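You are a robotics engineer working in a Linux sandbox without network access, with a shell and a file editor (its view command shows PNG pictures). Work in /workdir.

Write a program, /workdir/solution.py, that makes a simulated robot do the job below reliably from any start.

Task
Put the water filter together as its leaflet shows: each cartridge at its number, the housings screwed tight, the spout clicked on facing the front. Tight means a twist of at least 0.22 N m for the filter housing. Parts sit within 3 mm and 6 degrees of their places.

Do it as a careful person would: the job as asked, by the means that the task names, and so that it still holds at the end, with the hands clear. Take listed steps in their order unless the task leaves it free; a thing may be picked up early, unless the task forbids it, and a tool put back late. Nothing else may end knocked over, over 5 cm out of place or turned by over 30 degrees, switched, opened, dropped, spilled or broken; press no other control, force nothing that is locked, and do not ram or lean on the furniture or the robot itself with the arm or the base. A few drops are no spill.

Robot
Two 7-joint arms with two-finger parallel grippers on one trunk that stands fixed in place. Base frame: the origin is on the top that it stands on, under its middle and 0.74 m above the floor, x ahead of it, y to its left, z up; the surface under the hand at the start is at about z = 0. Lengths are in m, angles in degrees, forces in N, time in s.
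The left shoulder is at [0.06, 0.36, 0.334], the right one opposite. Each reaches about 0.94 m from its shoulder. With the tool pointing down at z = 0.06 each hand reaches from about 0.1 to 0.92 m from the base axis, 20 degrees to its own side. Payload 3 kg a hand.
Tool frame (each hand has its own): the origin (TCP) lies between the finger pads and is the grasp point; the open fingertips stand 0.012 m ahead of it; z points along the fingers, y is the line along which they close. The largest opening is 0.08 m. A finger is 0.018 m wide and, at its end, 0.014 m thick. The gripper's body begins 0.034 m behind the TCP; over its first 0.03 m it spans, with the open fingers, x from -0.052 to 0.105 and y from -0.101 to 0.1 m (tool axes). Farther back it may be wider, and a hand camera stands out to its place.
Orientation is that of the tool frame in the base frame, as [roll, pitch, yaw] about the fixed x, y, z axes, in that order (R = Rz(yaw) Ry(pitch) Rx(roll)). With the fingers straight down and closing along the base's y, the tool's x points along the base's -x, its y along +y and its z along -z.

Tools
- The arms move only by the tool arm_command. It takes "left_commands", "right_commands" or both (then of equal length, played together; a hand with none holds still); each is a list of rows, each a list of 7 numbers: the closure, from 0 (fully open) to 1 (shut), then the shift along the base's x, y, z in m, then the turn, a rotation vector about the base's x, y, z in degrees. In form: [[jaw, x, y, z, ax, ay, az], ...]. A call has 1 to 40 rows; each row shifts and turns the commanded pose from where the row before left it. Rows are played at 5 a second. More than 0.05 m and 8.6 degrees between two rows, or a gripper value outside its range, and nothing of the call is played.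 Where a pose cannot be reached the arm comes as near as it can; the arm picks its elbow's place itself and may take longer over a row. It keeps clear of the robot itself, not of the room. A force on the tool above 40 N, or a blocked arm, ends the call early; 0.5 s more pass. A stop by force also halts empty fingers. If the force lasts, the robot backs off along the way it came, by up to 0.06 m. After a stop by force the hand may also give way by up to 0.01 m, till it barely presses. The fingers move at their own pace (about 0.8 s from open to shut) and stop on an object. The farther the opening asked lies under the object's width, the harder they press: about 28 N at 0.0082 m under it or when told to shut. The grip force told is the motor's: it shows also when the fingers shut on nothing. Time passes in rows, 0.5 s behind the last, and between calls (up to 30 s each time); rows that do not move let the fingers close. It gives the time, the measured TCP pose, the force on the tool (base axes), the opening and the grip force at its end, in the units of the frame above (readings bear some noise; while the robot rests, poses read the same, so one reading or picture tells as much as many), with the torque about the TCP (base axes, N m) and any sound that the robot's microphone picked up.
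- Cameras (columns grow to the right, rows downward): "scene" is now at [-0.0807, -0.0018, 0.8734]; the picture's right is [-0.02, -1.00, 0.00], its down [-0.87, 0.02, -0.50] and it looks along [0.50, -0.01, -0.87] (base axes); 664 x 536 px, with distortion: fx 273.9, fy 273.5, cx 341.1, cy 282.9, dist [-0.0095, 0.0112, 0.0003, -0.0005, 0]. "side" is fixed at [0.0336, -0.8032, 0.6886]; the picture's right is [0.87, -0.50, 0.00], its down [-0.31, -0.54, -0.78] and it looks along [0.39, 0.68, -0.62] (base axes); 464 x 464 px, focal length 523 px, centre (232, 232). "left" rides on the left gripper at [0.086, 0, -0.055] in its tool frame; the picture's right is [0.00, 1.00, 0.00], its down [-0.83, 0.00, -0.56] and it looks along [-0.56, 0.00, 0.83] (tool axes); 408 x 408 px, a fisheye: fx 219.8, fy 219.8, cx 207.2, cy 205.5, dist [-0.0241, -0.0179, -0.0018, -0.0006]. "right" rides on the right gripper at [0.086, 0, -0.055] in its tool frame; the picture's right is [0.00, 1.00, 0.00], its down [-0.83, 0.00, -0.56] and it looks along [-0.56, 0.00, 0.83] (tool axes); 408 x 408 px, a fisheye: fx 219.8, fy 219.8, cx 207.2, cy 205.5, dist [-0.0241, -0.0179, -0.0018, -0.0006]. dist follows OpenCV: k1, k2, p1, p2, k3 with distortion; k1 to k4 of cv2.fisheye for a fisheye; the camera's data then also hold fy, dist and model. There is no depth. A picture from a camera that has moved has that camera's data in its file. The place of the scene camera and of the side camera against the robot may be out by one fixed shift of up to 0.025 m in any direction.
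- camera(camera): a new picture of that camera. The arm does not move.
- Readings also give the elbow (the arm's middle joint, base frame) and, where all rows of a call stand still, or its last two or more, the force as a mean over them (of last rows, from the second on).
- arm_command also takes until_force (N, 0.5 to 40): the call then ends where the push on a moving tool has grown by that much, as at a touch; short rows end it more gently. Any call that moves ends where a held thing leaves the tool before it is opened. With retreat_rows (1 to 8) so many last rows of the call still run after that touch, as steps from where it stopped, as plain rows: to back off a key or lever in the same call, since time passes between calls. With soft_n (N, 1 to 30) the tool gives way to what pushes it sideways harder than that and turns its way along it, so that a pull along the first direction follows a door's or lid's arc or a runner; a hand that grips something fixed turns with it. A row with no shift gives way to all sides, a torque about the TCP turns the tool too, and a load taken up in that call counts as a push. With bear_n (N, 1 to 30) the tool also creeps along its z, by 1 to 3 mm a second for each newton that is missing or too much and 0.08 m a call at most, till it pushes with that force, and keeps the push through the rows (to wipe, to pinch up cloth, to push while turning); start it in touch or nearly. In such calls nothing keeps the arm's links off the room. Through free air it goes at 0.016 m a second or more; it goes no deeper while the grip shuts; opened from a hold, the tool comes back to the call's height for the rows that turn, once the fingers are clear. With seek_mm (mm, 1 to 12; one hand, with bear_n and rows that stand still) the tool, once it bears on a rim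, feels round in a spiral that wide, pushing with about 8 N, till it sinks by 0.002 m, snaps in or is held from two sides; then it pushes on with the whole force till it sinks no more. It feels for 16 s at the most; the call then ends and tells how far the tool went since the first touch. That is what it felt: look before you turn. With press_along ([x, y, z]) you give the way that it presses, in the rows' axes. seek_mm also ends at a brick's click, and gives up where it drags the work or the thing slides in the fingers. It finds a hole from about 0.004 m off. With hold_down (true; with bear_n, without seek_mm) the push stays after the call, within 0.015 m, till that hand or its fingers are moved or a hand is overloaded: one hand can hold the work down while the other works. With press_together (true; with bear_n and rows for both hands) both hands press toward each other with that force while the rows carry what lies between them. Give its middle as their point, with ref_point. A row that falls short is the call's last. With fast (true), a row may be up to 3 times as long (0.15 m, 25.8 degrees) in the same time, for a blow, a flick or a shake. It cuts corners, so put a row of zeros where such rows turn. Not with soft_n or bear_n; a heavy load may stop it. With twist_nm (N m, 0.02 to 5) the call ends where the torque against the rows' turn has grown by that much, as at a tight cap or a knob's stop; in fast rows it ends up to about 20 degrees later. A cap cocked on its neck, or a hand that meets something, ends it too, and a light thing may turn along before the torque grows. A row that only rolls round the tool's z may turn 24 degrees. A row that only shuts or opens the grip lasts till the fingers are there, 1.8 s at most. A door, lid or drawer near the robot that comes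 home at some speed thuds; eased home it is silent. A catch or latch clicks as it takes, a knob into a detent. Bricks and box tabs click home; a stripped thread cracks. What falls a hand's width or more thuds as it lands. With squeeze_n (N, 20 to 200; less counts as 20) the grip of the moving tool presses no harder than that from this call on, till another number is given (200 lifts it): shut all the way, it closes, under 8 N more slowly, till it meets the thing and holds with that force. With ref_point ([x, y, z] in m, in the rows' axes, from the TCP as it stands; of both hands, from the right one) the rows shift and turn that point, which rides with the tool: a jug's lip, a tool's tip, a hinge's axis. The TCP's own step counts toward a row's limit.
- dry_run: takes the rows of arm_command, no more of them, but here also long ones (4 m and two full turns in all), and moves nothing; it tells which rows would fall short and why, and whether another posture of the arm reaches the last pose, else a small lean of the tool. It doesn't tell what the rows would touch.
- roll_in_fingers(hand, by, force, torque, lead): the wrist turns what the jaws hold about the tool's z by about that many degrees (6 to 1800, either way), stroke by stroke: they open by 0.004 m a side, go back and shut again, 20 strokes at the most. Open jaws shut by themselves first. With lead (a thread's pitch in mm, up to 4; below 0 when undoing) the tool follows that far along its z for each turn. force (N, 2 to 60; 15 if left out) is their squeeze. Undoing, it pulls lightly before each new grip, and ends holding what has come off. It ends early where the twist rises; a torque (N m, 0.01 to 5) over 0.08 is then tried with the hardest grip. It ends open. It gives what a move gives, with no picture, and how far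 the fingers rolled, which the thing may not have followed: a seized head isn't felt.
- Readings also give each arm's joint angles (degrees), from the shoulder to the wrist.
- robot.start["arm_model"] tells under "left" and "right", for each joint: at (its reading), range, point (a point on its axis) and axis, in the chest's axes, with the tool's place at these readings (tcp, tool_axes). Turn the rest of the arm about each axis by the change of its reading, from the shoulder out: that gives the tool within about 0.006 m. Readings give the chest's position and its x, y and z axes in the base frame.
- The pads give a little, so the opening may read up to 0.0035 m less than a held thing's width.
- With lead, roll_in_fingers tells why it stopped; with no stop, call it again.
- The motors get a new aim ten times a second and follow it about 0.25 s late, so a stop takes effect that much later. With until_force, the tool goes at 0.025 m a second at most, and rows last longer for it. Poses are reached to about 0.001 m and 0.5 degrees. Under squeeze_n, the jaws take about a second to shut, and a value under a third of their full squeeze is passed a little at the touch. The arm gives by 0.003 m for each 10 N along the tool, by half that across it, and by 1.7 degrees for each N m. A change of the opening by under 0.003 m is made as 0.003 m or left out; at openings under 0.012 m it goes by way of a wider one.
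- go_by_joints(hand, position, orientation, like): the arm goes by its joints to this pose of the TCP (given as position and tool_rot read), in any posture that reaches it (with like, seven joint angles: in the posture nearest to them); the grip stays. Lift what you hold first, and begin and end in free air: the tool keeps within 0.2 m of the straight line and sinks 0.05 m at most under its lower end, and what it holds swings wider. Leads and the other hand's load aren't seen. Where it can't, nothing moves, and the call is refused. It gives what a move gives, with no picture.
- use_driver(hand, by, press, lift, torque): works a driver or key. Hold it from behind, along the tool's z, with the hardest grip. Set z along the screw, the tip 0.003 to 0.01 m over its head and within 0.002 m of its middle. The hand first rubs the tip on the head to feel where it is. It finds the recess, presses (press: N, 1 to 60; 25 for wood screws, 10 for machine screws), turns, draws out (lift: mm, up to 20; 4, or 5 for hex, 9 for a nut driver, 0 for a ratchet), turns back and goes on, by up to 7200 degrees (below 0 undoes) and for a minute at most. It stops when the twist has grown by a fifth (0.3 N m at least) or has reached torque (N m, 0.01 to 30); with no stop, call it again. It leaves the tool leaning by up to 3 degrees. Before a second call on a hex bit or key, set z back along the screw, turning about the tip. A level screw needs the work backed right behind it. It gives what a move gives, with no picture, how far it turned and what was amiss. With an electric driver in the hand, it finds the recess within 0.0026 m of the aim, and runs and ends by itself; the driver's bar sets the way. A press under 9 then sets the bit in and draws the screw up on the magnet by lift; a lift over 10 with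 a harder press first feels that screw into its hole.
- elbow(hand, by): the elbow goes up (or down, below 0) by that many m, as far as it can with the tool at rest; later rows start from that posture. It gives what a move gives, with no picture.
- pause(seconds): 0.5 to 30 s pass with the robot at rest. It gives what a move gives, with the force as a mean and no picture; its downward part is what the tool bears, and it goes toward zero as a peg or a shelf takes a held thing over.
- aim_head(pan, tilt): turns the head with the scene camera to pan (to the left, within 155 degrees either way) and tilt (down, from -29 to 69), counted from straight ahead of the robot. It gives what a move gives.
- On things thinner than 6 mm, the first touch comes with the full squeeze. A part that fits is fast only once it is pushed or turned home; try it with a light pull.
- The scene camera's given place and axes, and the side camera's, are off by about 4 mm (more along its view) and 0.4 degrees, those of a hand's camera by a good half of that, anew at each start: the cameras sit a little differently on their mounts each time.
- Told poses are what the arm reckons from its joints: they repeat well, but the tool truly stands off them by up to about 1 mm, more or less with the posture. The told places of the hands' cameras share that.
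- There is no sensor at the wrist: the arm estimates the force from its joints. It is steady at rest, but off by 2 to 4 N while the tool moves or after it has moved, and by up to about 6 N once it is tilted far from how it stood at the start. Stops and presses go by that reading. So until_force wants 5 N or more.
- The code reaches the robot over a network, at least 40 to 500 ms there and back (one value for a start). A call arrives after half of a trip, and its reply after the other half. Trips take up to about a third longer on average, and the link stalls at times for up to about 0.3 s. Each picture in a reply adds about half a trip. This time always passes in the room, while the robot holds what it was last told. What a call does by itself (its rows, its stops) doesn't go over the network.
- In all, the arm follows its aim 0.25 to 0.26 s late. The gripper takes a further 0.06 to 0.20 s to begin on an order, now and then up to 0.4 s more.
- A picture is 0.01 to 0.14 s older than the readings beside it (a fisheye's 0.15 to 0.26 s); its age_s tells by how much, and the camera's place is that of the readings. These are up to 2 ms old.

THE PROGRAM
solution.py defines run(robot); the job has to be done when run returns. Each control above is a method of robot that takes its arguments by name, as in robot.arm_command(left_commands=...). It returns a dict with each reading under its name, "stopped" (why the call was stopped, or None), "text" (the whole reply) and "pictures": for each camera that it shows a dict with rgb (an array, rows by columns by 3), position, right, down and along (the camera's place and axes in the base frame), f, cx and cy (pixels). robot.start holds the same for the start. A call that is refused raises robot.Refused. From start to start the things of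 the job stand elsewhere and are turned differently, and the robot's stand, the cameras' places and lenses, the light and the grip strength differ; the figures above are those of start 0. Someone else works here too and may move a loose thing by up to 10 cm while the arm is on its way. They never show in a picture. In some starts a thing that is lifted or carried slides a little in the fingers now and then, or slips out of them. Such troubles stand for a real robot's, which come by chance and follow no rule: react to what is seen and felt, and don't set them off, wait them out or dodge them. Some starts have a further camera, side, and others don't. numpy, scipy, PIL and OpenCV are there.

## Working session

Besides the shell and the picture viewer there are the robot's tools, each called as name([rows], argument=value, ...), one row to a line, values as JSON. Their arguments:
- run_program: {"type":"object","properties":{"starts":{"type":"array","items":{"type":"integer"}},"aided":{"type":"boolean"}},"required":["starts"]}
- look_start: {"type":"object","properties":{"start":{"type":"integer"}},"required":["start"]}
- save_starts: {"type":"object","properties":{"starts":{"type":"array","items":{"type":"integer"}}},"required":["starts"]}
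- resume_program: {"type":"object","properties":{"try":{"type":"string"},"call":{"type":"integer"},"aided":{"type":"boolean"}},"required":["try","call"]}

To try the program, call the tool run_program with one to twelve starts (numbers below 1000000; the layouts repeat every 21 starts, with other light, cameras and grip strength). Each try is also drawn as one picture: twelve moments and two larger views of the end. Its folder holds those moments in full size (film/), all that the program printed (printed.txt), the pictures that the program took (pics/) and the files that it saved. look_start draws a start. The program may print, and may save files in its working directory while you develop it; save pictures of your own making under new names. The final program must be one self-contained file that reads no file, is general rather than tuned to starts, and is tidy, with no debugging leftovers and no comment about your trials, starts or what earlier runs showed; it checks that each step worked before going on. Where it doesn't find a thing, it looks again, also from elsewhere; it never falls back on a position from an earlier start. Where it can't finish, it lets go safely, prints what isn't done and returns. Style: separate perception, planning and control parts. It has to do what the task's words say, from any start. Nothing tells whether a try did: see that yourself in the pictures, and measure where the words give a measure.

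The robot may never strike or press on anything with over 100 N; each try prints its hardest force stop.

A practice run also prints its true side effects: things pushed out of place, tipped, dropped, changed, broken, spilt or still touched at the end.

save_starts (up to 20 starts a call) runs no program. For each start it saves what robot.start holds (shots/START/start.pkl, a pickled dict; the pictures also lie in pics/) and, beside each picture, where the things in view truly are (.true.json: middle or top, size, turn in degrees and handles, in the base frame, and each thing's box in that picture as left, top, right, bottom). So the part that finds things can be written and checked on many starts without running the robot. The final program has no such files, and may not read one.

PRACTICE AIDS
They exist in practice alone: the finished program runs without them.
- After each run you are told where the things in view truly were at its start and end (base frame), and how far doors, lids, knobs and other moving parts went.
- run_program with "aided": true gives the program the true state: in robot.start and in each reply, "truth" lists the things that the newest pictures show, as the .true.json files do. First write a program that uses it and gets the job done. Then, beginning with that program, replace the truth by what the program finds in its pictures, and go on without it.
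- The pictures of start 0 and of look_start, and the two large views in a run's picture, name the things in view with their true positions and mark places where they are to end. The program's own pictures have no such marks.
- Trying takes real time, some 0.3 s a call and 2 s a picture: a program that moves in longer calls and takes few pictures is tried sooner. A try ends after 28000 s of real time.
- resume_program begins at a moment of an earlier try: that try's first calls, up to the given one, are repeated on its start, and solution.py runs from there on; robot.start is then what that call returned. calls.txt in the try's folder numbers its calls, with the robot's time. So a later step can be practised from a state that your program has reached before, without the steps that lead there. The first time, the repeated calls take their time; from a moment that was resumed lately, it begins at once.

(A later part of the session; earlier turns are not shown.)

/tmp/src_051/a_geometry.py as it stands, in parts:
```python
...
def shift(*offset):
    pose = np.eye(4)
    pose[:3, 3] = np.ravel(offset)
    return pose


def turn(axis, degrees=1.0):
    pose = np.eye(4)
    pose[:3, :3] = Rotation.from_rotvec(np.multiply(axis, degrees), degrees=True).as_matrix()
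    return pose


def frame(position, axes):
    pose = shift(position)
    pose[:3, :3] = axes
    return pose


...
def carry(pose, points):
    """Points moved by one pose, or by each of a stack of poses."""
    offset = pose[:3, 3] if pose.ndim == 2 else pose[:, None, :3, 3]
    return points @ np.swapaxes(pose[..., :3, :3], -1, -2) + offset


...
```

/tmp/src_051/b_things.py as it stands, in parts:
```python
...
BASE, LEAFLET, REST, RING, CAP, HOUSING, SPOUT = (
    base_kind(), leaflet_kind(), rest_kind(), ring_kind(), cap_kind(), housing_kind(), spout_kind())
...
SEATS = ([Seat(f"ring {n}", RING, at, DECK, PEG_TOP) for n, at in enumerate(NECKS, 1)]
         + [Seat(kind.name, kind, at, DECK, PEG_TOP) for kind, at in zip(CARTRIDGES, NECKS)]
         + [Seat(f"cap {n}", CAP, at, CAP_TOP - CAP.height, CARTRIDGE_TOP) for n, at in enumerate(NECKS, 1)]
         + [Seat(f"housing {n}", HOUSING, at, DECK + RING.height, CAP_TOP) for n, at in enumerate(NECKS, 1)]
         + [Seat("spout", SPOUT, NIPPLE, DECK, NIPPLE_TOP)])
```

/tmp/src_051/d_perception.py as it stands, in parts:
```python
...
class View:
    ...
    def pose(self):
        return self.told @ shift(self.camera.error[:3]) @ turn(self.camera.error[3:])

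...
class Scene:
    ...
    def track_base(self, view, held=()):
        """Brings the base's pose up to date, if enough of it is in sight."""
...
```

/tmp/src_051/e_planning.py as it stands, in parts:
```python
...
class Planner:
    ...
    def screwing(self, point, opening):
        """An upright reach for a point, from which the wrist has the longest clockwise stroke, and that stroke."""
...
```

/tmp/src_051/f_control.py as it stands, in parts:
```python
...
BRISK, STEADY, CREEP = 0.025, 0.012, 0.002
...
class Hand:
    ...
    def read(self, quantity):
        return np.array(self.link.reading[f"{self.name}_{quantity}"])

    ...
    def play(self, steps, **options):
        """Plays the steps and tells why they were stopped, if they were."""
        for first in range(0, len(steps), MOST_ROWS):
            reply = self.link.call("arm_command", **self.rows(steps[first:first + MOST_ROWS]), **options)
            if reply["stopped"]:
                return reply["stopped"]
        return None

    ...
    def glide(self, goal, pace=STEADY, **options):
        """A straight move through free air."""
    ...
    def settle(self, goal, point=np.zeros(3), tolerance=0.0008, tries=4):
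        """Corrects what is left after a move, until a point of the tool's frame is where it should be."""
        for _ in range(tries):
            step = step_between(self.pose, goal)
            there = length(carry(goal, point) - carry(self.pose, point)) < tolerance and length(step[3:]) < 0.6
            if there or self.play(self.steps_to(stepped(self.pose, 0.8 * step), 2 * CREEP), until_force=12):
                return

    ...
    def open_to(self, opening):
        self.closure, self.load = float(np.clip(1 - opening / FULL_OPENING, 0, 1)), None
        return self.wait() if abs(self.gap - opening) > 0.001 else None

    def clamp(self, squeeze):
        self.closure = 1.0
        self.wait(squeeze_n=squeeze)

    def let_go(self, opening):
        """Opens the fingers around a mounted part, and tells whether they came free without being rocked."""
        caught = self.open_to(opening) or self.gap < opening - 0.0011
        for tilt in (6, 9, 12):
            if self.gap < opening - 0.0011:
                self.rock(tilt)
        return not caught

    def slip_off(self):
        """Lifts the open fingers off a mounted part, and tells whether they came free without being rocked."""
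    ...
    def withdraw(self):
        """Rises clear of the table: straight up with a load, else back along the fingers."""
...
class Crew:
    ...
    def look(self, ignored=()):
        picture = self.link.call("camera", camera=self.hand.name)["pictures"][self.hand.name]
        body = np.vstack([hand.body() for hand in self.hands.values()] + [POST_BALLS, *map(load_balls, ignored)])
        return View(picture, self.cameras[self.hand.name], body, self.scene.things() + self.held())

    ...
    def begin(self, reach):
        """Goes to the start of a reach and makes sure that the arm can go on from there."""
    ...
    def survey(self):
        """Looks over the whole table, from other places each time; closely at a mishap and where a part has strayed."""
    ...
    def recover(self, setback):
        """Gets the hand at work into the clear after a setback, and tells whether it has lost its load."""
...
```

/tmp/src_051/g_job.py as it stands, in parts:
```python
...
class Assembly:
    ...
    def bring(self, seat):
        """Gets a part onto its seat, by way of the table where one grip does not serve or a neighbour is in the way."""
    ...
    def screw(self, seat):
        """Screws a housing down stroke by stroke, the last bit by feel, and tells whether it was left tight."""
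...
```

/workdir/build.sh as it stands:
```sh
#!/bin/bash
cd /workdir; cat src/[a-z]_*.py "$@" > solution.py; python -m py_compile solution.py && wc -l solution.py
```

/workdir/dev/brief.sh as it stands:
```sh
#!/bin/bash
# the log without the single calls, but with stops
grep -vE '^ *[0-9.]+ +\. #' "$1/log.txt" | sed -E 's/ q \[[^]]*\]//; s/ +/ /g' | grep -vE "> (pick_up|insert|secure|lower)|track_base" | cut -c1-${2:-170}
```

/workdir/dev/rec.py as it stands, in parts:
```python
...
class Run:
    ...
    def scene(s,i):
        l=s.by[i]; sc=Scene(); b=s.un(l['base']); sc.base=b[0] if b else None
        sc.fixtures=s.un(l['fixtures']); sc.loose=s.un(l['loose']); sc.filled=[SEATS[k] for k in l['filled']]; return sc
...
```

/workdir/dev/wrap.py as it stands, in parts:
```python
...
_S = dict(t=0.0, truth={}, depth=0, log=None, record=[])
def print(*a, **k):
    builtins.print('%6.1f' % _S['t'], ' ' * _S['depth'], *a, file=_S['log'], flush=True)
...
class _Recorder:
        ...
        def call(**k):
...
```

```bash
cd /workdir; cat > dev/x5.py <<'E'


# ---------------------------------------------------------------- experiment: ways of gripping for the wind-up
VARIANTS = dict(base={}, y5=dict(ty=5), y15=dict(ty=15), x2=dict(tx=2), soft=dict(sq=20), deep=dict(depth=0.026), shallow=dict(depth=-0.003), rif=dict(rif=True))
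CYCLES = 64
def _wind(hand, slack, rise):
    twists = []
    for k in range(10):
        stop = hand.play([np.r_[0, 0, 0, 0, 0, -1.0]] + [np.zeros(6)] * 2)
        twists.append(hand.read('moment')[2] - slack)
        if stop or len(twists) > 1 and np.mean(twists[-2:]) > rise: break
    return twists
def _carry_out(s):
    crew = s.crew; seat = SEATS[10]; rng = np.random.default_rng(int(abs(crew.hands['left'].pose[:3, 3] @ (1e4, 3e4, 7e4))))
    for hand in crew.hands.values(): hand.glide(shift(0, 0, max(0.38 - hand.pose[2, 3], 0)) @ hand.pose, BRISK)
    for k in range(4):
        try:
            crew.survey(); s.bring(seat); print('screwed', s.screw(seat)); break
        except Setback as e: print('setback', e); crew.recover(e)
    opening = 0.063; top = lambda: carry(s.scene.base.pose @ seat.pose, HOUSING.height * Z)
    reach, stroke = s.planner.screwing(top() - 0.01 * Z, opening); crew.begin(reach); hand = crew.hand; hand.open_to(opening)
    names, yaw, again = list(VARIANTS), 0.0, True
    for k in range(CYCLES):
        name = names[k % len(names)]; v = VARIANTS[name]
        try:
            if again:
                hand.glide(shift(top() + 0.025 * Z - hand.pose[:3, 3]) @ hand.pose); s.scene.track_base(crew.look()); again = False
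            yaw = float(np.clip(yaw + rng.uniform(-25, 25), 10, min(stroke, 150) - 30))
            tool = frame(top() - v.get('depth', 0.01) * Z, (turn(Z, -yaw) @ frame((0, 0, 0), reach.tool[:3, :3]) @ turn(Y, v.get('ty', 0)) @ turn(X, v.get('tx', 0)))[:3, :3])
            hand.glide(tool, 0.006, until_force=14); hand.settle(tool, tries=2)
            first, slack = len(_S['record']), hand.read('moment')[2]
            if v.get('rif'):
                rep = crew.link.call('roll_in_fingers', hand=hand.name, by=30, force=20, torque=0.4, lead=3); print(rep['text'][:400].replace('\n', ' ')); twists, g0 = [], 0
            else:
                hand.clamp(v.get('sq', 40)); g0 = hand.gap; twists = _wind(hand, slack, 0.5)
            grip = float(hand.read('grip_force')); opened = len(_S['record']); free = hand.let_go(opening)
            import re
            stops = [(i + first >= opened, int(m)) for i, (_, _, r) in enumerate(_S['record'][first:]) if isinstance(r, dict) for m in re.findall(r'limit at (\d+) N', r['stopped'] or '')]
            print('CYCLE', name, 'free', free, 'stops', stops, 'grip %.0f gap %.1f yaw %.0f' % (grip, g0 * 1e3, yaw), 'twists', ' '.join('%.2f' % t for t in twists))
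            if stops or not free: hand.slip_off(); again = True
        except Setback as e:
            print('TROUBLE', name, e); again = True; hand.open_to(opening); hand.slip_off()
            if isinstance(e, Lost): crew.recover(e); crew.survey(); reach, stroke = s.planner.screwing(top() - 0.01 * Z, opening); crew.begin(reach); hand = crew.hand; hand.open_to(opening)
    hand.slip_off(); hand.withdraw()
E
./build.sh dev/wrap.py dev/x5.py; dev/brief.sh runs/051_start59 200 | awk '$1>=1470 && $1<1990' | grep -v "^ *[0-9.]* *> \(survey\|recover\)" | cut -c1-165 | head -40; grep -A1 "= find_parts" -A4 runs/051_start59/log.txt | grep "spout at" | tail -9 | cut -c1-140
```

```text
2561 solution.py
1472.4 = gauge -0.0 (0.2s)
1472.4 > complete spout
1472.4 = next_pick <right [416. -31.1 51.5] tilt 25 yaw -102 cost 570> (1.5s)
1478.5 = track spout at [409.6 -3.7 31.5] lean 0.0 yaw -75.1 | err [0.6 1.3 0.5] true tilt 0 yaw -73.0 (0.2s)
1481.7 = track spout at [410.9 -2.4 31.5] lean 0.0 yaw -73.8 | err [1.9 2.6 0.5] true tilt 0 yaw -73.0 (0.2s)
1488.4 spout: the right hand was stopped: stopped in row 7 (right hand): the held thing left the tool; the commanded pose is now the measured one
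1513.5 = find_parts 
1513.5 = next_pick <right [407.2 -63.1 15.4] tilt 0 yaw 49 cost 1251> (4.3s)
1541.3 = track spout at [474.6 -85.5 9.6] lean 94.0 yaw -132.2 | err [ 9.6 7.5 -25.4] true tilt 95 yaw -39.0 (0.1s)
1580.8 = find_parts 
1580.8 = next_pick <right [419.2 -95.1 17. ] tilt -12 yaw 66 cost 1807> (4.4s)
1608.1 = track spout at [485. -93.8 9.6] lean 94.0 yaw -114.3 | err [ 4. 17.2 -27.4] true tilt 95 yaw -25.0 (0.1s)
1646.6 = find_parts 
1646.6 = next_pick <right [ 443. -127.7 18.1] tilt -25 yaw 96 cost 2377> (4.3s)
1673.9 = track spout at [ 526.5 -103.2 9.6] lean 94.0 yaw 17.3 | err [ 23.5 13.8 -27.4] true tilt 95 yaw 8.0 (0.8s)
1673.9 spout: the spout has moved
1673.9 spout: no spout is within reach
1693.5 = find_parts 
1711.0 = find_parts 
1711.0 = next_pick <right [ 441.6 -127.8 18.1] tilt -25 yaw 97 cost 2311> (4.8s)
1734.1 = track spout at [497.4 -97.3 9.6] lean 94.0 yaw -81.8 | err [ -5.6 19.7 -27.4] true tilt 95 yaw 8.0 (0.1s)
1768.0 = find_parts 
1768.0 = next_pick <right [ 462.5 -130.5 18.1] tilt 25 yaw -79 cost 2549> (4.6s)
1793.0 = track spout at [517.4 -94.1 9.6] lean 94.0 yaw -79.1 | err [ -5.6 19.9 -27.4] true tilt 95 yaw 12.0 (0.1s)
1825.0 = find_parts 
1825.0 = next_pick <right [ 488.5 -129.3 18.1] tilt -25 yaw 96 cost 1773> (4.2s)
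1849.7 = track spout at [ 546.1 -103.8 9.6] lean 94.0 yaw -176.5 | err [ 1.1 11.2 -27.4] true tilt 95 yaw 10.0 (0.8s)
1880.6 = find_parts 
1880.6 spout: no spout is within reach
1937.5 = find_parts 
1981.8 = find_parts 
1981.8 spout: no spout is within reach
          spout at [ 585.2 -109.6    9.6] lean 94.0 yaw -167.8 | err [ -2.8   9.4 -27.4] true tilt 95 yaw 13.0 (11.8s)
          spout at [ 587.7 -104.5    9.6] lean 94.0 yaw -174.3 | err [ -0.3  14.5 -27.4] true tilt 95 yaw 13.0 (14.9s)
          spout at [ 571.6 -102.3    9.6] lean 94.0 yaw 135.1 | err [-16.4  16.7 -27.4] true tilt 95 yaw 13.0 (12.4s)
          spout at [ 574.6 -101.6    9.6] lean 94.0 yaw 127.4 | err [-13.4  17.4 -27.4] true tilt 95 yaw 13.0 (13.0s)
          spout at [ 570.9 -101.8    9.6] lean 94.0 yaw 127.4 | err [-17.1  17.2 -27.4] true tilt 95 yaw 13.0 (11.3s)
          spout at [ 552.9 -122.1   31.5] lean 0.0 yaw -16.3 | err [-35.1  -3.1  -5.5] true tilt 95 yaw 13.0 (11.6s)
          spout at [235.8 101.4  77.8] lean 95.2 yaw 142.8 | err [-352.2  220.4   40.8] true tilt 95 yaw 13.0 (70.8s)
          spout at [ 576.  -100.8    9.6] lean 94.0 yaw 130.2 | err [-12.   18.2 -27.4] true tilt 95 yaw 13.0 (11.5s)
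          spout at [ 571.9 -102.4    9.6] lean 94.0 yaw 127.0 | err [-16.1  16.6 -27.4] true tilt 95 yaw 13.0 (11.9s)
```

```bash
cd /workdir; cat dev/x5.py; cat build.sh; ls; wc -l src/*
```

```text
# ---------------------------------------------------------------- experiment: ways of gripping for the wind-up
VARIANTS = dict(base={}, y5=dict(ty=5), y15=dict(ty=15), x2=dict(tx=2), soft=dict(sq=20), deep=dict(depth=0.026), shallow=dict(depth=-0.003), rif=dict(rif=True))
CYCLES = 64
def _wind(hand, slack, rise):
    twists = []
    for k in range(10):
        stop = hand.play([np.r_[0, 0, 0, 0, 0, -1.0]] + [np.zeros(6)] * 2)
        twists.append(hand.read('moment')[2] - slack)
        if stop or len(twists) > 1 and np.mean(twists[-2:]) > rise: break
    return twists
def _carry_out(s):
    crew = s.crew; seat = SEATS[10]; rng = np.random.default_rng(int(abs(crew.hands['left'].pose[:3, 3] @ (1e4, 3e4, 7e4))))
    for hand in crew.hands.values(): hand.glide(shift(0, 0, max(0.38 - hand.pose[2, 3], 0)) @ hand.pose, BRISK)
    for k in range(4):
        try:
            crew.survey(); s.bring(seat); print('screwed', s.screw(seat)); break
        except Setback as e: print('setback', e); crew.recover(e)
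    opening = 0.063; top = lambda: carry(s.scene.base.pose @ seat.pose, HOUSING.height * Z)
    reach, stroke = s.planner.screwing(top() - 0.01 * Z, opening); crew.begin(reach); hand = crew.hand; hand.open_to(opening)
    names, yaw, again = list(VARIANTS), 0.0, True
    for k in range(CYCLES):
        name = names[k % len(names)]; v = VARIANTS[name]
        try:
            if again:
                hand.glide(shift(top() + 0.025 * Z - hand.pose[:3, 3]) @ hand.pose); s.scene.track_base(crew.look()); again = False
            yaw = float(np.clip(yaw + rng.uniform(-25, 25), 10, min(stroke, 150) - 30))
            tool = frame(top() - v.get('depth', 0.01) * Z, (turn(Z, -yaw) @ frame((0, 0, 0), reach.tool[:3, :3]) @ turn(Y, v.get('ty', 0)) @ turn(X, v.get('tx', 0)))[:3, :3])
            hand.glide(tool, 0.006, until_force=14); hand.settle(tool, tries=2)
            first, slack = len(_S['record']), hand.read('moment')[2]
            if v.get('rif'):
                rep = crew.link.call('roll_in_fingers', hand=hand.name, by=30, force=20, torque=0.4, lead=3); print(rep['text'][:400].replace('\n', ' ')); twists, g0 = [], 0
            else:
                hand.clamp(v.get('sq', 40)); g0 = hand.gap; twists = _wind(hand, slack, 0.5)
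            grip = float(hand.read('grip_force')); opened = len(_S['record']); free = hand.let_go(opening)
            import re
            stops = [(i + first >= opened, int(m)) for i, (_, _, r) in enumerate(_S['record'][first:]) if isinstance(r, dict) for m in re.findall(r'limit at (\d+) N', r['stopped'] or '')]
            print('CYCLE', name, 'free', free, 'stops', stops, 'grip %.0f gap %.1f yaw %.0f' % (grip, g0 * 1e3, yaw), 'twists', ' '.join('%.2f' % t for t in twists))
            if stops or not free: hand.slip_off(); again = True
        except Setback as e:
            print('TROUBLE', name, e); again = True; hand.open_to(opening); hand.slip_off()
            if isinstance(e, Lost): crew.recover(e); crew.survey(); reach, stroke = s.planner.screwing(top() - 0.01 * Z, opening); crew.begin(reach); hand = crew.hand; hand.open_to(opening)
    hand.slip_off(); hand.withdraw()
#!/bin/bash
cd /workdir; cat src/[a-z]_*.py "$@" > solution.py; python -m py_compile solution.py && wc -l solution.py
__pycache__
build.sh
dev
last.sh
pics
runs
shots
solution.py
src
start0
truth_all.txt
util_truth.py
v
   169 src/a_geometry.py
   250 src/b_things.py
   125 src/c_robot.py
   582 src/d_perception.py
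   588 src/e_planning.py
   436 src/f_control.py
   276 src/g_job.py
  2426 total
```

```bash
cd /workdir; cat src/f_control.py
```

```text
# ======================================================================================
# Control
# ======================================================================================

FULL_OPENING = 0.08
ROW_TURN, ROW_ROLL, MOST_ROWS = 8.0, 20.0, 40
BRISK, STEADY, CREEP = 0.025, 0.012, 0.002
LONGEST_HOP = 75.0
SQUEEZE, RING_SQUEEZE = 40, 20
JOINT_FRICTION = 0.3


class Link:
    """Passes calls on to the robot and keeps its latest readings."""

    def __init__(self, robot):
        self.robot, self.reading, self.sounds = robot, robot.start, ""

    def call(self, control, **arguments):
        try:
            reply = getattr(self.robot, control)(**arguments)
        except self.robot.Refused as refusal:
            raise Barred(f"{control} was refused: {refusal}") from refusal
        if "left_position" in reply:
            self.reading = reply
            self.sounds += reply.get("heard") or ""
        return reply


class Hand:
    """One arm with its gripper: the readings and the elementary moves. `load` is what it holds, in the tool's frame."""

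    def __init__(self, name, link):
        self.name, self.link, self.arm = name, link, Arm(name, link.reading)
        self.closure = float(np.clip(1 - self.gap / FULL_OPENING, 0, 1))
        self.load = None

    def read(self, quantity):
        return np.array(self.link.reading[f"{self.name}_{quantity}"])

    @property
    def pose(self):
        return frame(self.read("position"), Rotation.from_euler("xyz", self.read("tool_rot"), degrees=True).as_matrix())

    @property
    def joints(self):
        return self.read("joint angles")

    @property
    def gap(self):
        return float(self.read("finger_gap"))

    @property
    def twist(self):
        """The torque that acts on the tool against a clockwise roll."""
        return -self.read("moment") @ self.pose[:3, 2]

    @property
    def carried(self):
        return Thing(self.load.kind, self.pose @ self.load.pose)

    @property
    def grip(self):
        return Grip(self.load.kind, inverse(self.load.pose))

    def grips(self, kind):
        return 0.5 * grip_width(kind) < self.gap < grip_width(kind) + 0.004

    def body(self):
        """Balls that cover the arm as it stands."""
        middles, radii = self.arm.placed_balls(self.joints, np.zeros((0, 4)))
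        gripper = np.vstack([HAND_BALLS, finger_balls(self.gap)])
        return np.vstack([np.c_[middles[0], radii], np.c_[carry(self.pose, gripper[:, :3]), gripper[:, 3]],
                          STAND_BALLS + (*self.arm.shoulder[:2], 0, 0)])

    def rows(self, steps):
        return {f"{self.name}_commands": [[self.closure, *map(float, step)] for step in steps]}

    def play(self, steps, **options):
        """Plays the steps and tells why they were stopped, if they were."""
        for first in range(0, len(steps), MOST_ROWS):
            reply = self.link.call("arm_command", **self.rows(steps[first:first + MOST_ROWS]), **options)
            if reply["stopped"]:
                return reply["stopped"]
        return None

    def steps_to(self, goal, pace):
        step = step_between(self.pose, goal)
        count = int(max(length(step[:3]) / pace, length(step[3:]) / ROW_TURN)) + 1
        return [step / count] * count

    def can_reach(self, *goals):
        """Whether the robot itself finds the straight ways through these poses open."""
        steps = [step_between(start, goal) for start, goal in zip((self.pose,) + goals, goals)]
        return "every row is in reach" in self.link.call("dry_run", **self.rows(steps))["text"]

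    def glide(self, goal, pace=STEADY, **options):
        """A straight move through free air."""
        for _ in range(2):
            stop = self.play(self.steps_to(goal, pace), **options)
            if stop:
                raise Setback(f"the {self.name} hand was stopped: {stop}")
            if length(self.pose[:3, 3] - goal[:3, 3]) < 0.006:
                return
        raise Barred(f"the {self.name} hand fell short")

    def settle(self, goal, point=np.zeros(3), tolerance=0.0008, tries=4):
        """Corrects what is left after a move, until a point of the tool's frame is where it should be."""
        for _ in range(tries):
            step = step_between(self.pose, goal)
            there = length(carry(goal, point) - carry(self.pose, point)) < tolerance and length(step[3:]) < 0.6
            if there or self.play(self.steps_to(stepped(self.pose, 0.8 * step), 2 * CREEP), until_force=12):
                return

    def feel_down(self, depth, force, pace=CREEP):
        """Creeps down and tells whether the push rose to that force."""
        return bool(self.play(self.steps_to(shift(0, 0, -depth) @ self.pose, pace), until_force=force))

    def roll(self, degrees, sink=0.0, pace=ROW_ROLL, **options):
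        """Turns the tool about its own z and tells why that was stopped, if it was."""
        count = int(abs(degrees) / pace) + 1
        return self.play([np.r_[-sink * Z, degrees * self.pose[:3, 2]] / count] * count, **options)

    def wind_up(self, slack, rise, degrees):
        """Rolls on by small steps, and tells whether the twist against it rose by so much above that of free turning.

        `slack` is what the twist read with open fingers; the joints' own friction adds a little to it in turning.
        """
        twists, free = [slack], slack + JOINT_FRICTION / 2
        while degrees > 0:
            step = 1 if twists[-1] > free + rise / 3 else 2
            if self.play([np.r_[0, 0, 0, step * self.pose[:3, 2]]] + [np.zeros(6)] * 2):
                return False
            twists.append(self.twist)
            degrees -= step
            if len(twists) > 6:
                free = min(np.median(twists[1:-3]), slack + JOINT_FRICTION)
            if np.mean(twists[-2:]) > free + rise:
                return True
        return False

    def rolled_since(self, pose, joints):
        """How far the tool has turned about its own z since it had that pose and posture."""
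        by_wrist = self.arm.roll_sense * (self.joints[6] - joints[6])
        return by_wrist + (step_between(pose, self.pose)[3:] @ pose[:3, 2] - by_wrist + 180) % 360 - 180

    def wait(self, rows=1, **options):
        return self.play([np.zeros(6)] * rows, **options)

    def open_to(self, opening):
        self.closure, self.load = float(np.clip(1 - opening / FULL_OPENING, 0, 1)), None
        return self.wait() if abs(self.gap - opening) > 0.001 else None

    def clamp(self, squeeze):
        self.closure = 1.0
        self.wait(squeeze_n=squeeze)

    def let_go(self, opening):
        """Opens the fingers around a mounted part, and tells whether they came free without being rocked."""
        caught = self.open_to(opening) or self.gap < opening - 0.0011
        for tilt in (6, 9, 12):
            if self.gap < opening - 0.0011:
                self.rock(tilt)
        return not caught

    def slip_off(self):
        """Lifts the open fingers off a mounted part, and tells whether they came free without being rocked."""
        clear = shift(0, 0, 0.025) @ self.pose
        for tilt in (6, 9, 12):
            if not self.play(self.steps_to(clear, CREEP), until_force=10):
                return tilt == 6
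            self.rock(tilt)
        return False

    def rock(self, tilt):
        step = np.r_[0, 0, 0, tilt / 4 * self.pose[:3, 1]]
        self.play([step] * 4 + [-step] * 8 + [step] * 4)

    def hop(self, joints, splits=2):
        """A straight move of the joints, in shorter parts where it is long or the robot refuses it."""
        if effort(self.joints, joints) <= LONGEST_HOP:
            goal = self.arm.tool_poses(joints)[0]
            angles = Rotation.from_matrix(goal[:3, :3]).as_euler("xyz", degrees=True)
            try:
                reply = self.link.call("go_by_joints", hand=self.name, position=goal[:3, 3].tolist(),
                                       orientation=angles.tolist(), like=joints.tolist())
            except Barred:
                if not splits:
                    raise
                splits -= 1
            else:
                if reply["stopped"]:
                    raise Setback(f"the {self.name} arm was stopped: {reply['stopped']}")
                return
        self.hop((self.joints + joints) / 2, splits)
        self.hop(joints, splits)

    def withdraw(self):
        """Rises clear of the table: straight up with a load, else back along the fingers."""
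        if self.load:
            way = (CARRYING_HEIGHT - self.carried.floor) * Z
        else:
            way = back_way(self.pose, max(LIFT + PAD_TIP - self.pose[2, 3], 0.07 * (self.pose[2, 3] < 0.16)))
        if way[2] > 0.01:
            self.glide(shift(way) @ self.pose, BRISK)

    def tool_for(self, target):
        """The tool pose that brings the load to the target; a round load keeps its spin."""
        if self.load.kind.symmetric:
            axis, wanted = self.carried.pose[:3, 2], target[:3, 2]
            aligned = turn(unit(np.cross(axis, wanted)), angle_between(axis, wanted)) @ self.carried.pose
            target = frame(target[:3, 3], aligned[:3, :3])
        return target @ inverse(self.load.pose)


class Crew:
    """Both hands at the table: looking, travelling, picking up and putting down."""

    def __init__(self, robot):
        self.link = Link(robot)
        self.hands = {name: Hand(name, self.link) for name in HANDS}
        self.cameras = {name: Camera(robot.start["pictures"][name]) for name in HANDS}
        self.scene = Scene()
        self.planner = Planner(self.scene, self.hands)
        self.calibrated, self.surveys, self.mishap = set(), 0, None
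        self.hand, self.reach = self.hands["left"], None

    def held(self):
        return [hand.carried for hand in self.hands.values() if hand.load]

    def look(self, ignored=()):
        picture = self.link.call("camera", camera=self.hand.name)["pictures"][self.hand.name]
        body = np.vstack([hand.body() for hand in self.hands.values()] + [POST_BALLS, *map(load_balls, ignored)])
        return View(picture, self.cameras[self.hand.name], body, self.scene.things() + self.held())

    def move_arm(self, name, joints):
        hand = self.hands[name]
        if effort(hand.joints, joints) > 3:
            for posture in self.planner.route(name, joints):
                hand.hop(posture)

    def park(self, name):
        if effort(self.hands[name].joints, self.planner.parking[name]) > 15:
            self.move_arm(name, self.planner.parking[name])

    def travel(self, name, joints):
        """Makes that hand the one at work, with the other out of its way, and brings it to a posture."""
        self.park(OTHER[name])
        self.hand = self.hands[name]
        self.move_arm(name, joints)

    def begin(self, reach):
        """Goes to the start of a reach and makes sure that the arm can go on from there."""
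        if not reach:
            raise Setback("there is no way for a hand to get there")
        self.reach = reach
        self.travel(reach.hand, reach.joints)
        if not self.hand.can_reach(reach.tool):
            raise Barred(f"the {reach.hand} arm cannot make its reach")

    def view_from(self, hands, tools):
        """Views from the handiest of some tool poses: one, or none if no arm can get there."""
        reaches = bare_reaches([(tool, 0) for tool in tools], FULL_OPENING, 0.01)
        reach = cheapest(self.planner.best(name, reaches, CAUTIONS[1]) for name in hands)
        if not reach:
            return []
        self.travel(reach.hand, reach.joints)
        return [self.look(ignored=self.held())]

    def close_views(self, point):
        return [view for tools in close_lookouts(point)
                for view in self.view_from([self.hand.name], tools) or self.view_from(HANDS, tools)]

    def survey(self):
        """Looks over the whole table, from other places each time; closely at a mishap and where a part has strayed."""
        self.surveys += 1
        before, held, mishap, self.mishap = self.scene.loose, [thing.kind for thing in self.held()], self.mishap, None
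        views = [] if mishap is None else self.close_views(mishap)
        for side, name in (0.42, "right"), (0.42, "left"), (0.13, "left"), (0.13, "right"):
            views += self.view_from([name], [lookout(name, side, self.surveys - 1)])
            if side < 0.2 and name not in self.calibrated:
                self.scene.find_fixtures(views)
                for tool in base_lookouts(self.scene.base, self.hands[name].arm):
                    views += self.view_from([name], [tool])
                self.scene.calibrate(self.cameras[name], [view for view in views if view.camera is self.cameras[name]])
                self.calibrated.add(name)
        missing = self.scene.find_parts(views, held)
        doubts = self.scene.strays(before)
        if missing and self.scene.fallen:
            doubts.append(carry(self.scene.base.pose, (*(NECKS + [NIPPLE])[self.surveys % 4], 0)))
        doubts = [point for point in doubts if mishap is None or length((point - mishap)[:2]) > 0.09]
        if doubts:
            self.scene.find_parts(views + self.close_views(doubts[0]), held)

    def follow_part(self, reach):
        """Looks at the part ahead of the hand and corrects the reach for it."""
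        view, part, before = self.look(), reach.part, reach.part.pose
        self.scene.track(part, view)
        self.scene.track_neighbours(part.middle, view)
        step = step_between(reach.tool, part.pose @ inverse(before) @ reach.tool)
        if length(step[:3]) > 0.015 or length(step[3:]) > 15:
            self.reach = None
            raise Setback(f"the {part.kind.name} has moved")
        reach.tool = stepped(reach.tool, step)
        if not self.planner.is_clear(reach):
            raise Setback(f"there is no room around the {part.kind.name}")

    def pick_up(self, reach):
        hand, part = self.hands[reach.hand], reach.part
        hand.open_to(grip_opening(part.kind))
        self.begin(reach)
        self.follow_part(reach)
        hand.glide(shift(back_way(reach.tool, 0.04)) @ reach.tool)
        self.follow_part(reach)
        if part.kind is RING:
            self.straddle_wall(reach.tool)
        else:
            hand.glide(reach.tool, 0.005, until_force=9)
            hand.settle(reach.tool, tolerance=0.001)
        in_hand = inverse(hand.pose) @ part.pose
        hand.clamp(RING_SQUEEZE if part.kind is RING else SQUEEZE)
        if not hand.grips(part.kind):
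            hand.open_to(grip_opening(part.kind))
            raise Setback(f"the fingers missed the {part.kind.name}")
        self.scene.loose.remove(part)
        centring = (inverse(reach.grip.tool) - in_hand)[1] @ (*part.kind.middle, 1)
        hand.load = Thing(part.kind, shift(0, centring, 0) @ in_hand)
        hand.glide(shift(reach.way_out) @ hand.pose, 0.016)
        self.check_load(self.look())

    def hand_over(self):
        """Passes the held cap to the other hand."""
        giver, taker = self.hand, self.hands[OTHER[self.hand.name]]
        giving, taking = self.planner.meeting(giver.name)
        self.begin(giving)
        giver.glide(giving.tool)
        self.check_load(self.look())
        taker.open_to(grip_opening(CAP))
        self.move_arm(taker.name, taking.joints)
        tool = frame(carry(giver.carried.pose @ inverse(taking.target), taking.tool[:3, 3]), taking.tool[:3, :3])
        try:
            taker.glide(tool, 0.005, until_force=9)
            taker.clamp(SQUEEZE)
            if not taker.grips(CAP):
                raise Setback("the fingers missed the cap")
            self.hand, taker.load = taker, Thing(CAP, inverse(taker.pose) @ giver.carried.pose)
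        finally:
            spare = self.hands[OTHER[self.hand.name]]
            spare.open_to(grip_opening(CAP))
            spare.glide(spare.pose @ shift(0, 0, -0.12))
        self.check_load(self.look())

    def straddle_wall(self, tool):
        """Brings the fingertips down on both sides of a ring's wall, to just above what the ring lies on."""
        hand, above = self.hand, tool @ shift(0, 0, -0.007)
        hand.glide(above, 0.005, until_force=9)
        hand.settle(above, tolerance=0.0007)
        touched = hand.play(hand.steps_to(tool @ shift(0, 0, 0.005), 0.001), until_force=5)
        short = carry(inverse(hand.pose), tool[:3, 3])[2]
        if short > 0.003:
            raise Setback("the fingers did not get down beside the ring")
        hand.settle(tool @ shift(0, 0, min(-short - 0.0008, 0.002) if touched else 0.001))

    def shove(self, reach):
        """Shoves a part that no hand can get round into the open, with the shut fingertips."""
        hand = self.hands[reach.hand]
        hand.open_to(0.0)
        self.begin(reach)
        self.follow_part(reach)
        hand.glide(shift(back_way(reach.tool, 0.05)) @ reach.tool)
        hand.glide(reach.tool, 0.004, until_force=9)
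        hand.play(hand.steps_to(shift(reach.way_out) @ hand.pose, 0.003), until_force=15)
        hand.glide(shift(reach.way_in) @ hand.pose)
        self.planner.failed.append(reach)
        self.scene.fallen.add(reach.part.kind)
        self.mishap = reach.part.middle + reach.way_out
        self.survey()

    def drop_ring(self):
        """Lets a ring fall around the neck under it. One that clings to the inner finger is stripped off on the rim."""
        hand, ring, start = self.hand, self.hand.load, self.hand.pose
        inward = unit((hand.carried.middle - start[:3, 3]) * (1, 1, 0))
        hand.open_to(0.0095)
        clinging = Thing(RING, shift(0, np.sign(ring.middle[1]) * (hand.gap / 2 - RING_WALL), 0) @ ring.pose)
        for tilt in (6, 10):
            if not is_in_hand(clinging, hand.pose, self.look()):
                return
            hand.glide(stepped(start, np.r_[-0.004 * inward, tilt * np.cross(Z, inward)]), 0.003)
            hand.feel_down(0.0045, 5, 0.001)
            hand.glide(start, 0.003)

    def check_load(self, view):
        """Makes sure that the part is still held, and finds how it lies in the fingers by now."""
        hand = self.hand
        if not hand.grips(hand.load.kind):
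            raise Lost(f"the {hand.load.kind.name} has left the fingers")
        hand.load = find_in_hand(hand.load, hand.pose, view) or hand.load
        if hand.load.kind in self.scene.fallen and is_reversed(hand.carried, [view], []):
            hand.load = hand.load.reversed()
            raise Setback(f"the {hand.load.kind.name} is held the wrong way round")

    def set_down(self, reach):
        """Puts the held part down on the table."""
        self.begin(reach)
        hand, view, kind = self.hand, self.look(), self.hand.load.kind
        self.check_load(view)
        self.scene.track_neighbours(reach.target[:3, 3], view, self.held())
        if nearest_surface(self.scene.things(), carry(reach.target, kind.skin)).min() < 0.005:
            raise Setback("the free spot has been taken")
        hand.glide(hand.tool_for(shift(0, 0, 0.01) @ reach.target))
        hand.feel_down(0.014, 6)
        if hand.carried.floor > 0.004:
            raise Setback(f"the {kind.name} did not reach the table")
        part = Thing(kind, frame((*hand.carried.pose[:2, 3], reach.target[2, 3]), reach.target[:3, :3]))
        self.scene.loose.append(part)
        self.planner.failed.append(reach)
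        hand.open_to(grip_opening(kind))
        hand.withdraw()
        self.scene.track(part, self.look())

    def recover(self, setback):
        """Gets the hand at work into the clear after a setback, and tells whether it has lost its load."""
        hand = self.hand
        if self.reach:
            (self.planner.barred if isinstance(setback, Barred) else self.planner.failed).append(self.reach)
            self.mishap = hand.pose[:3, 3]
        self.reach, loaded = None, bool(hand.load)
        for _ in range(2):
            if hand.load and not hand.grips(hand.load.kind):
                self.scene.fallen.add(hand.load.kind)
                hand.load = None
            with contextlib.suppress(Setback):
                hand.withdraw()
        return loaded and not hand.load
```

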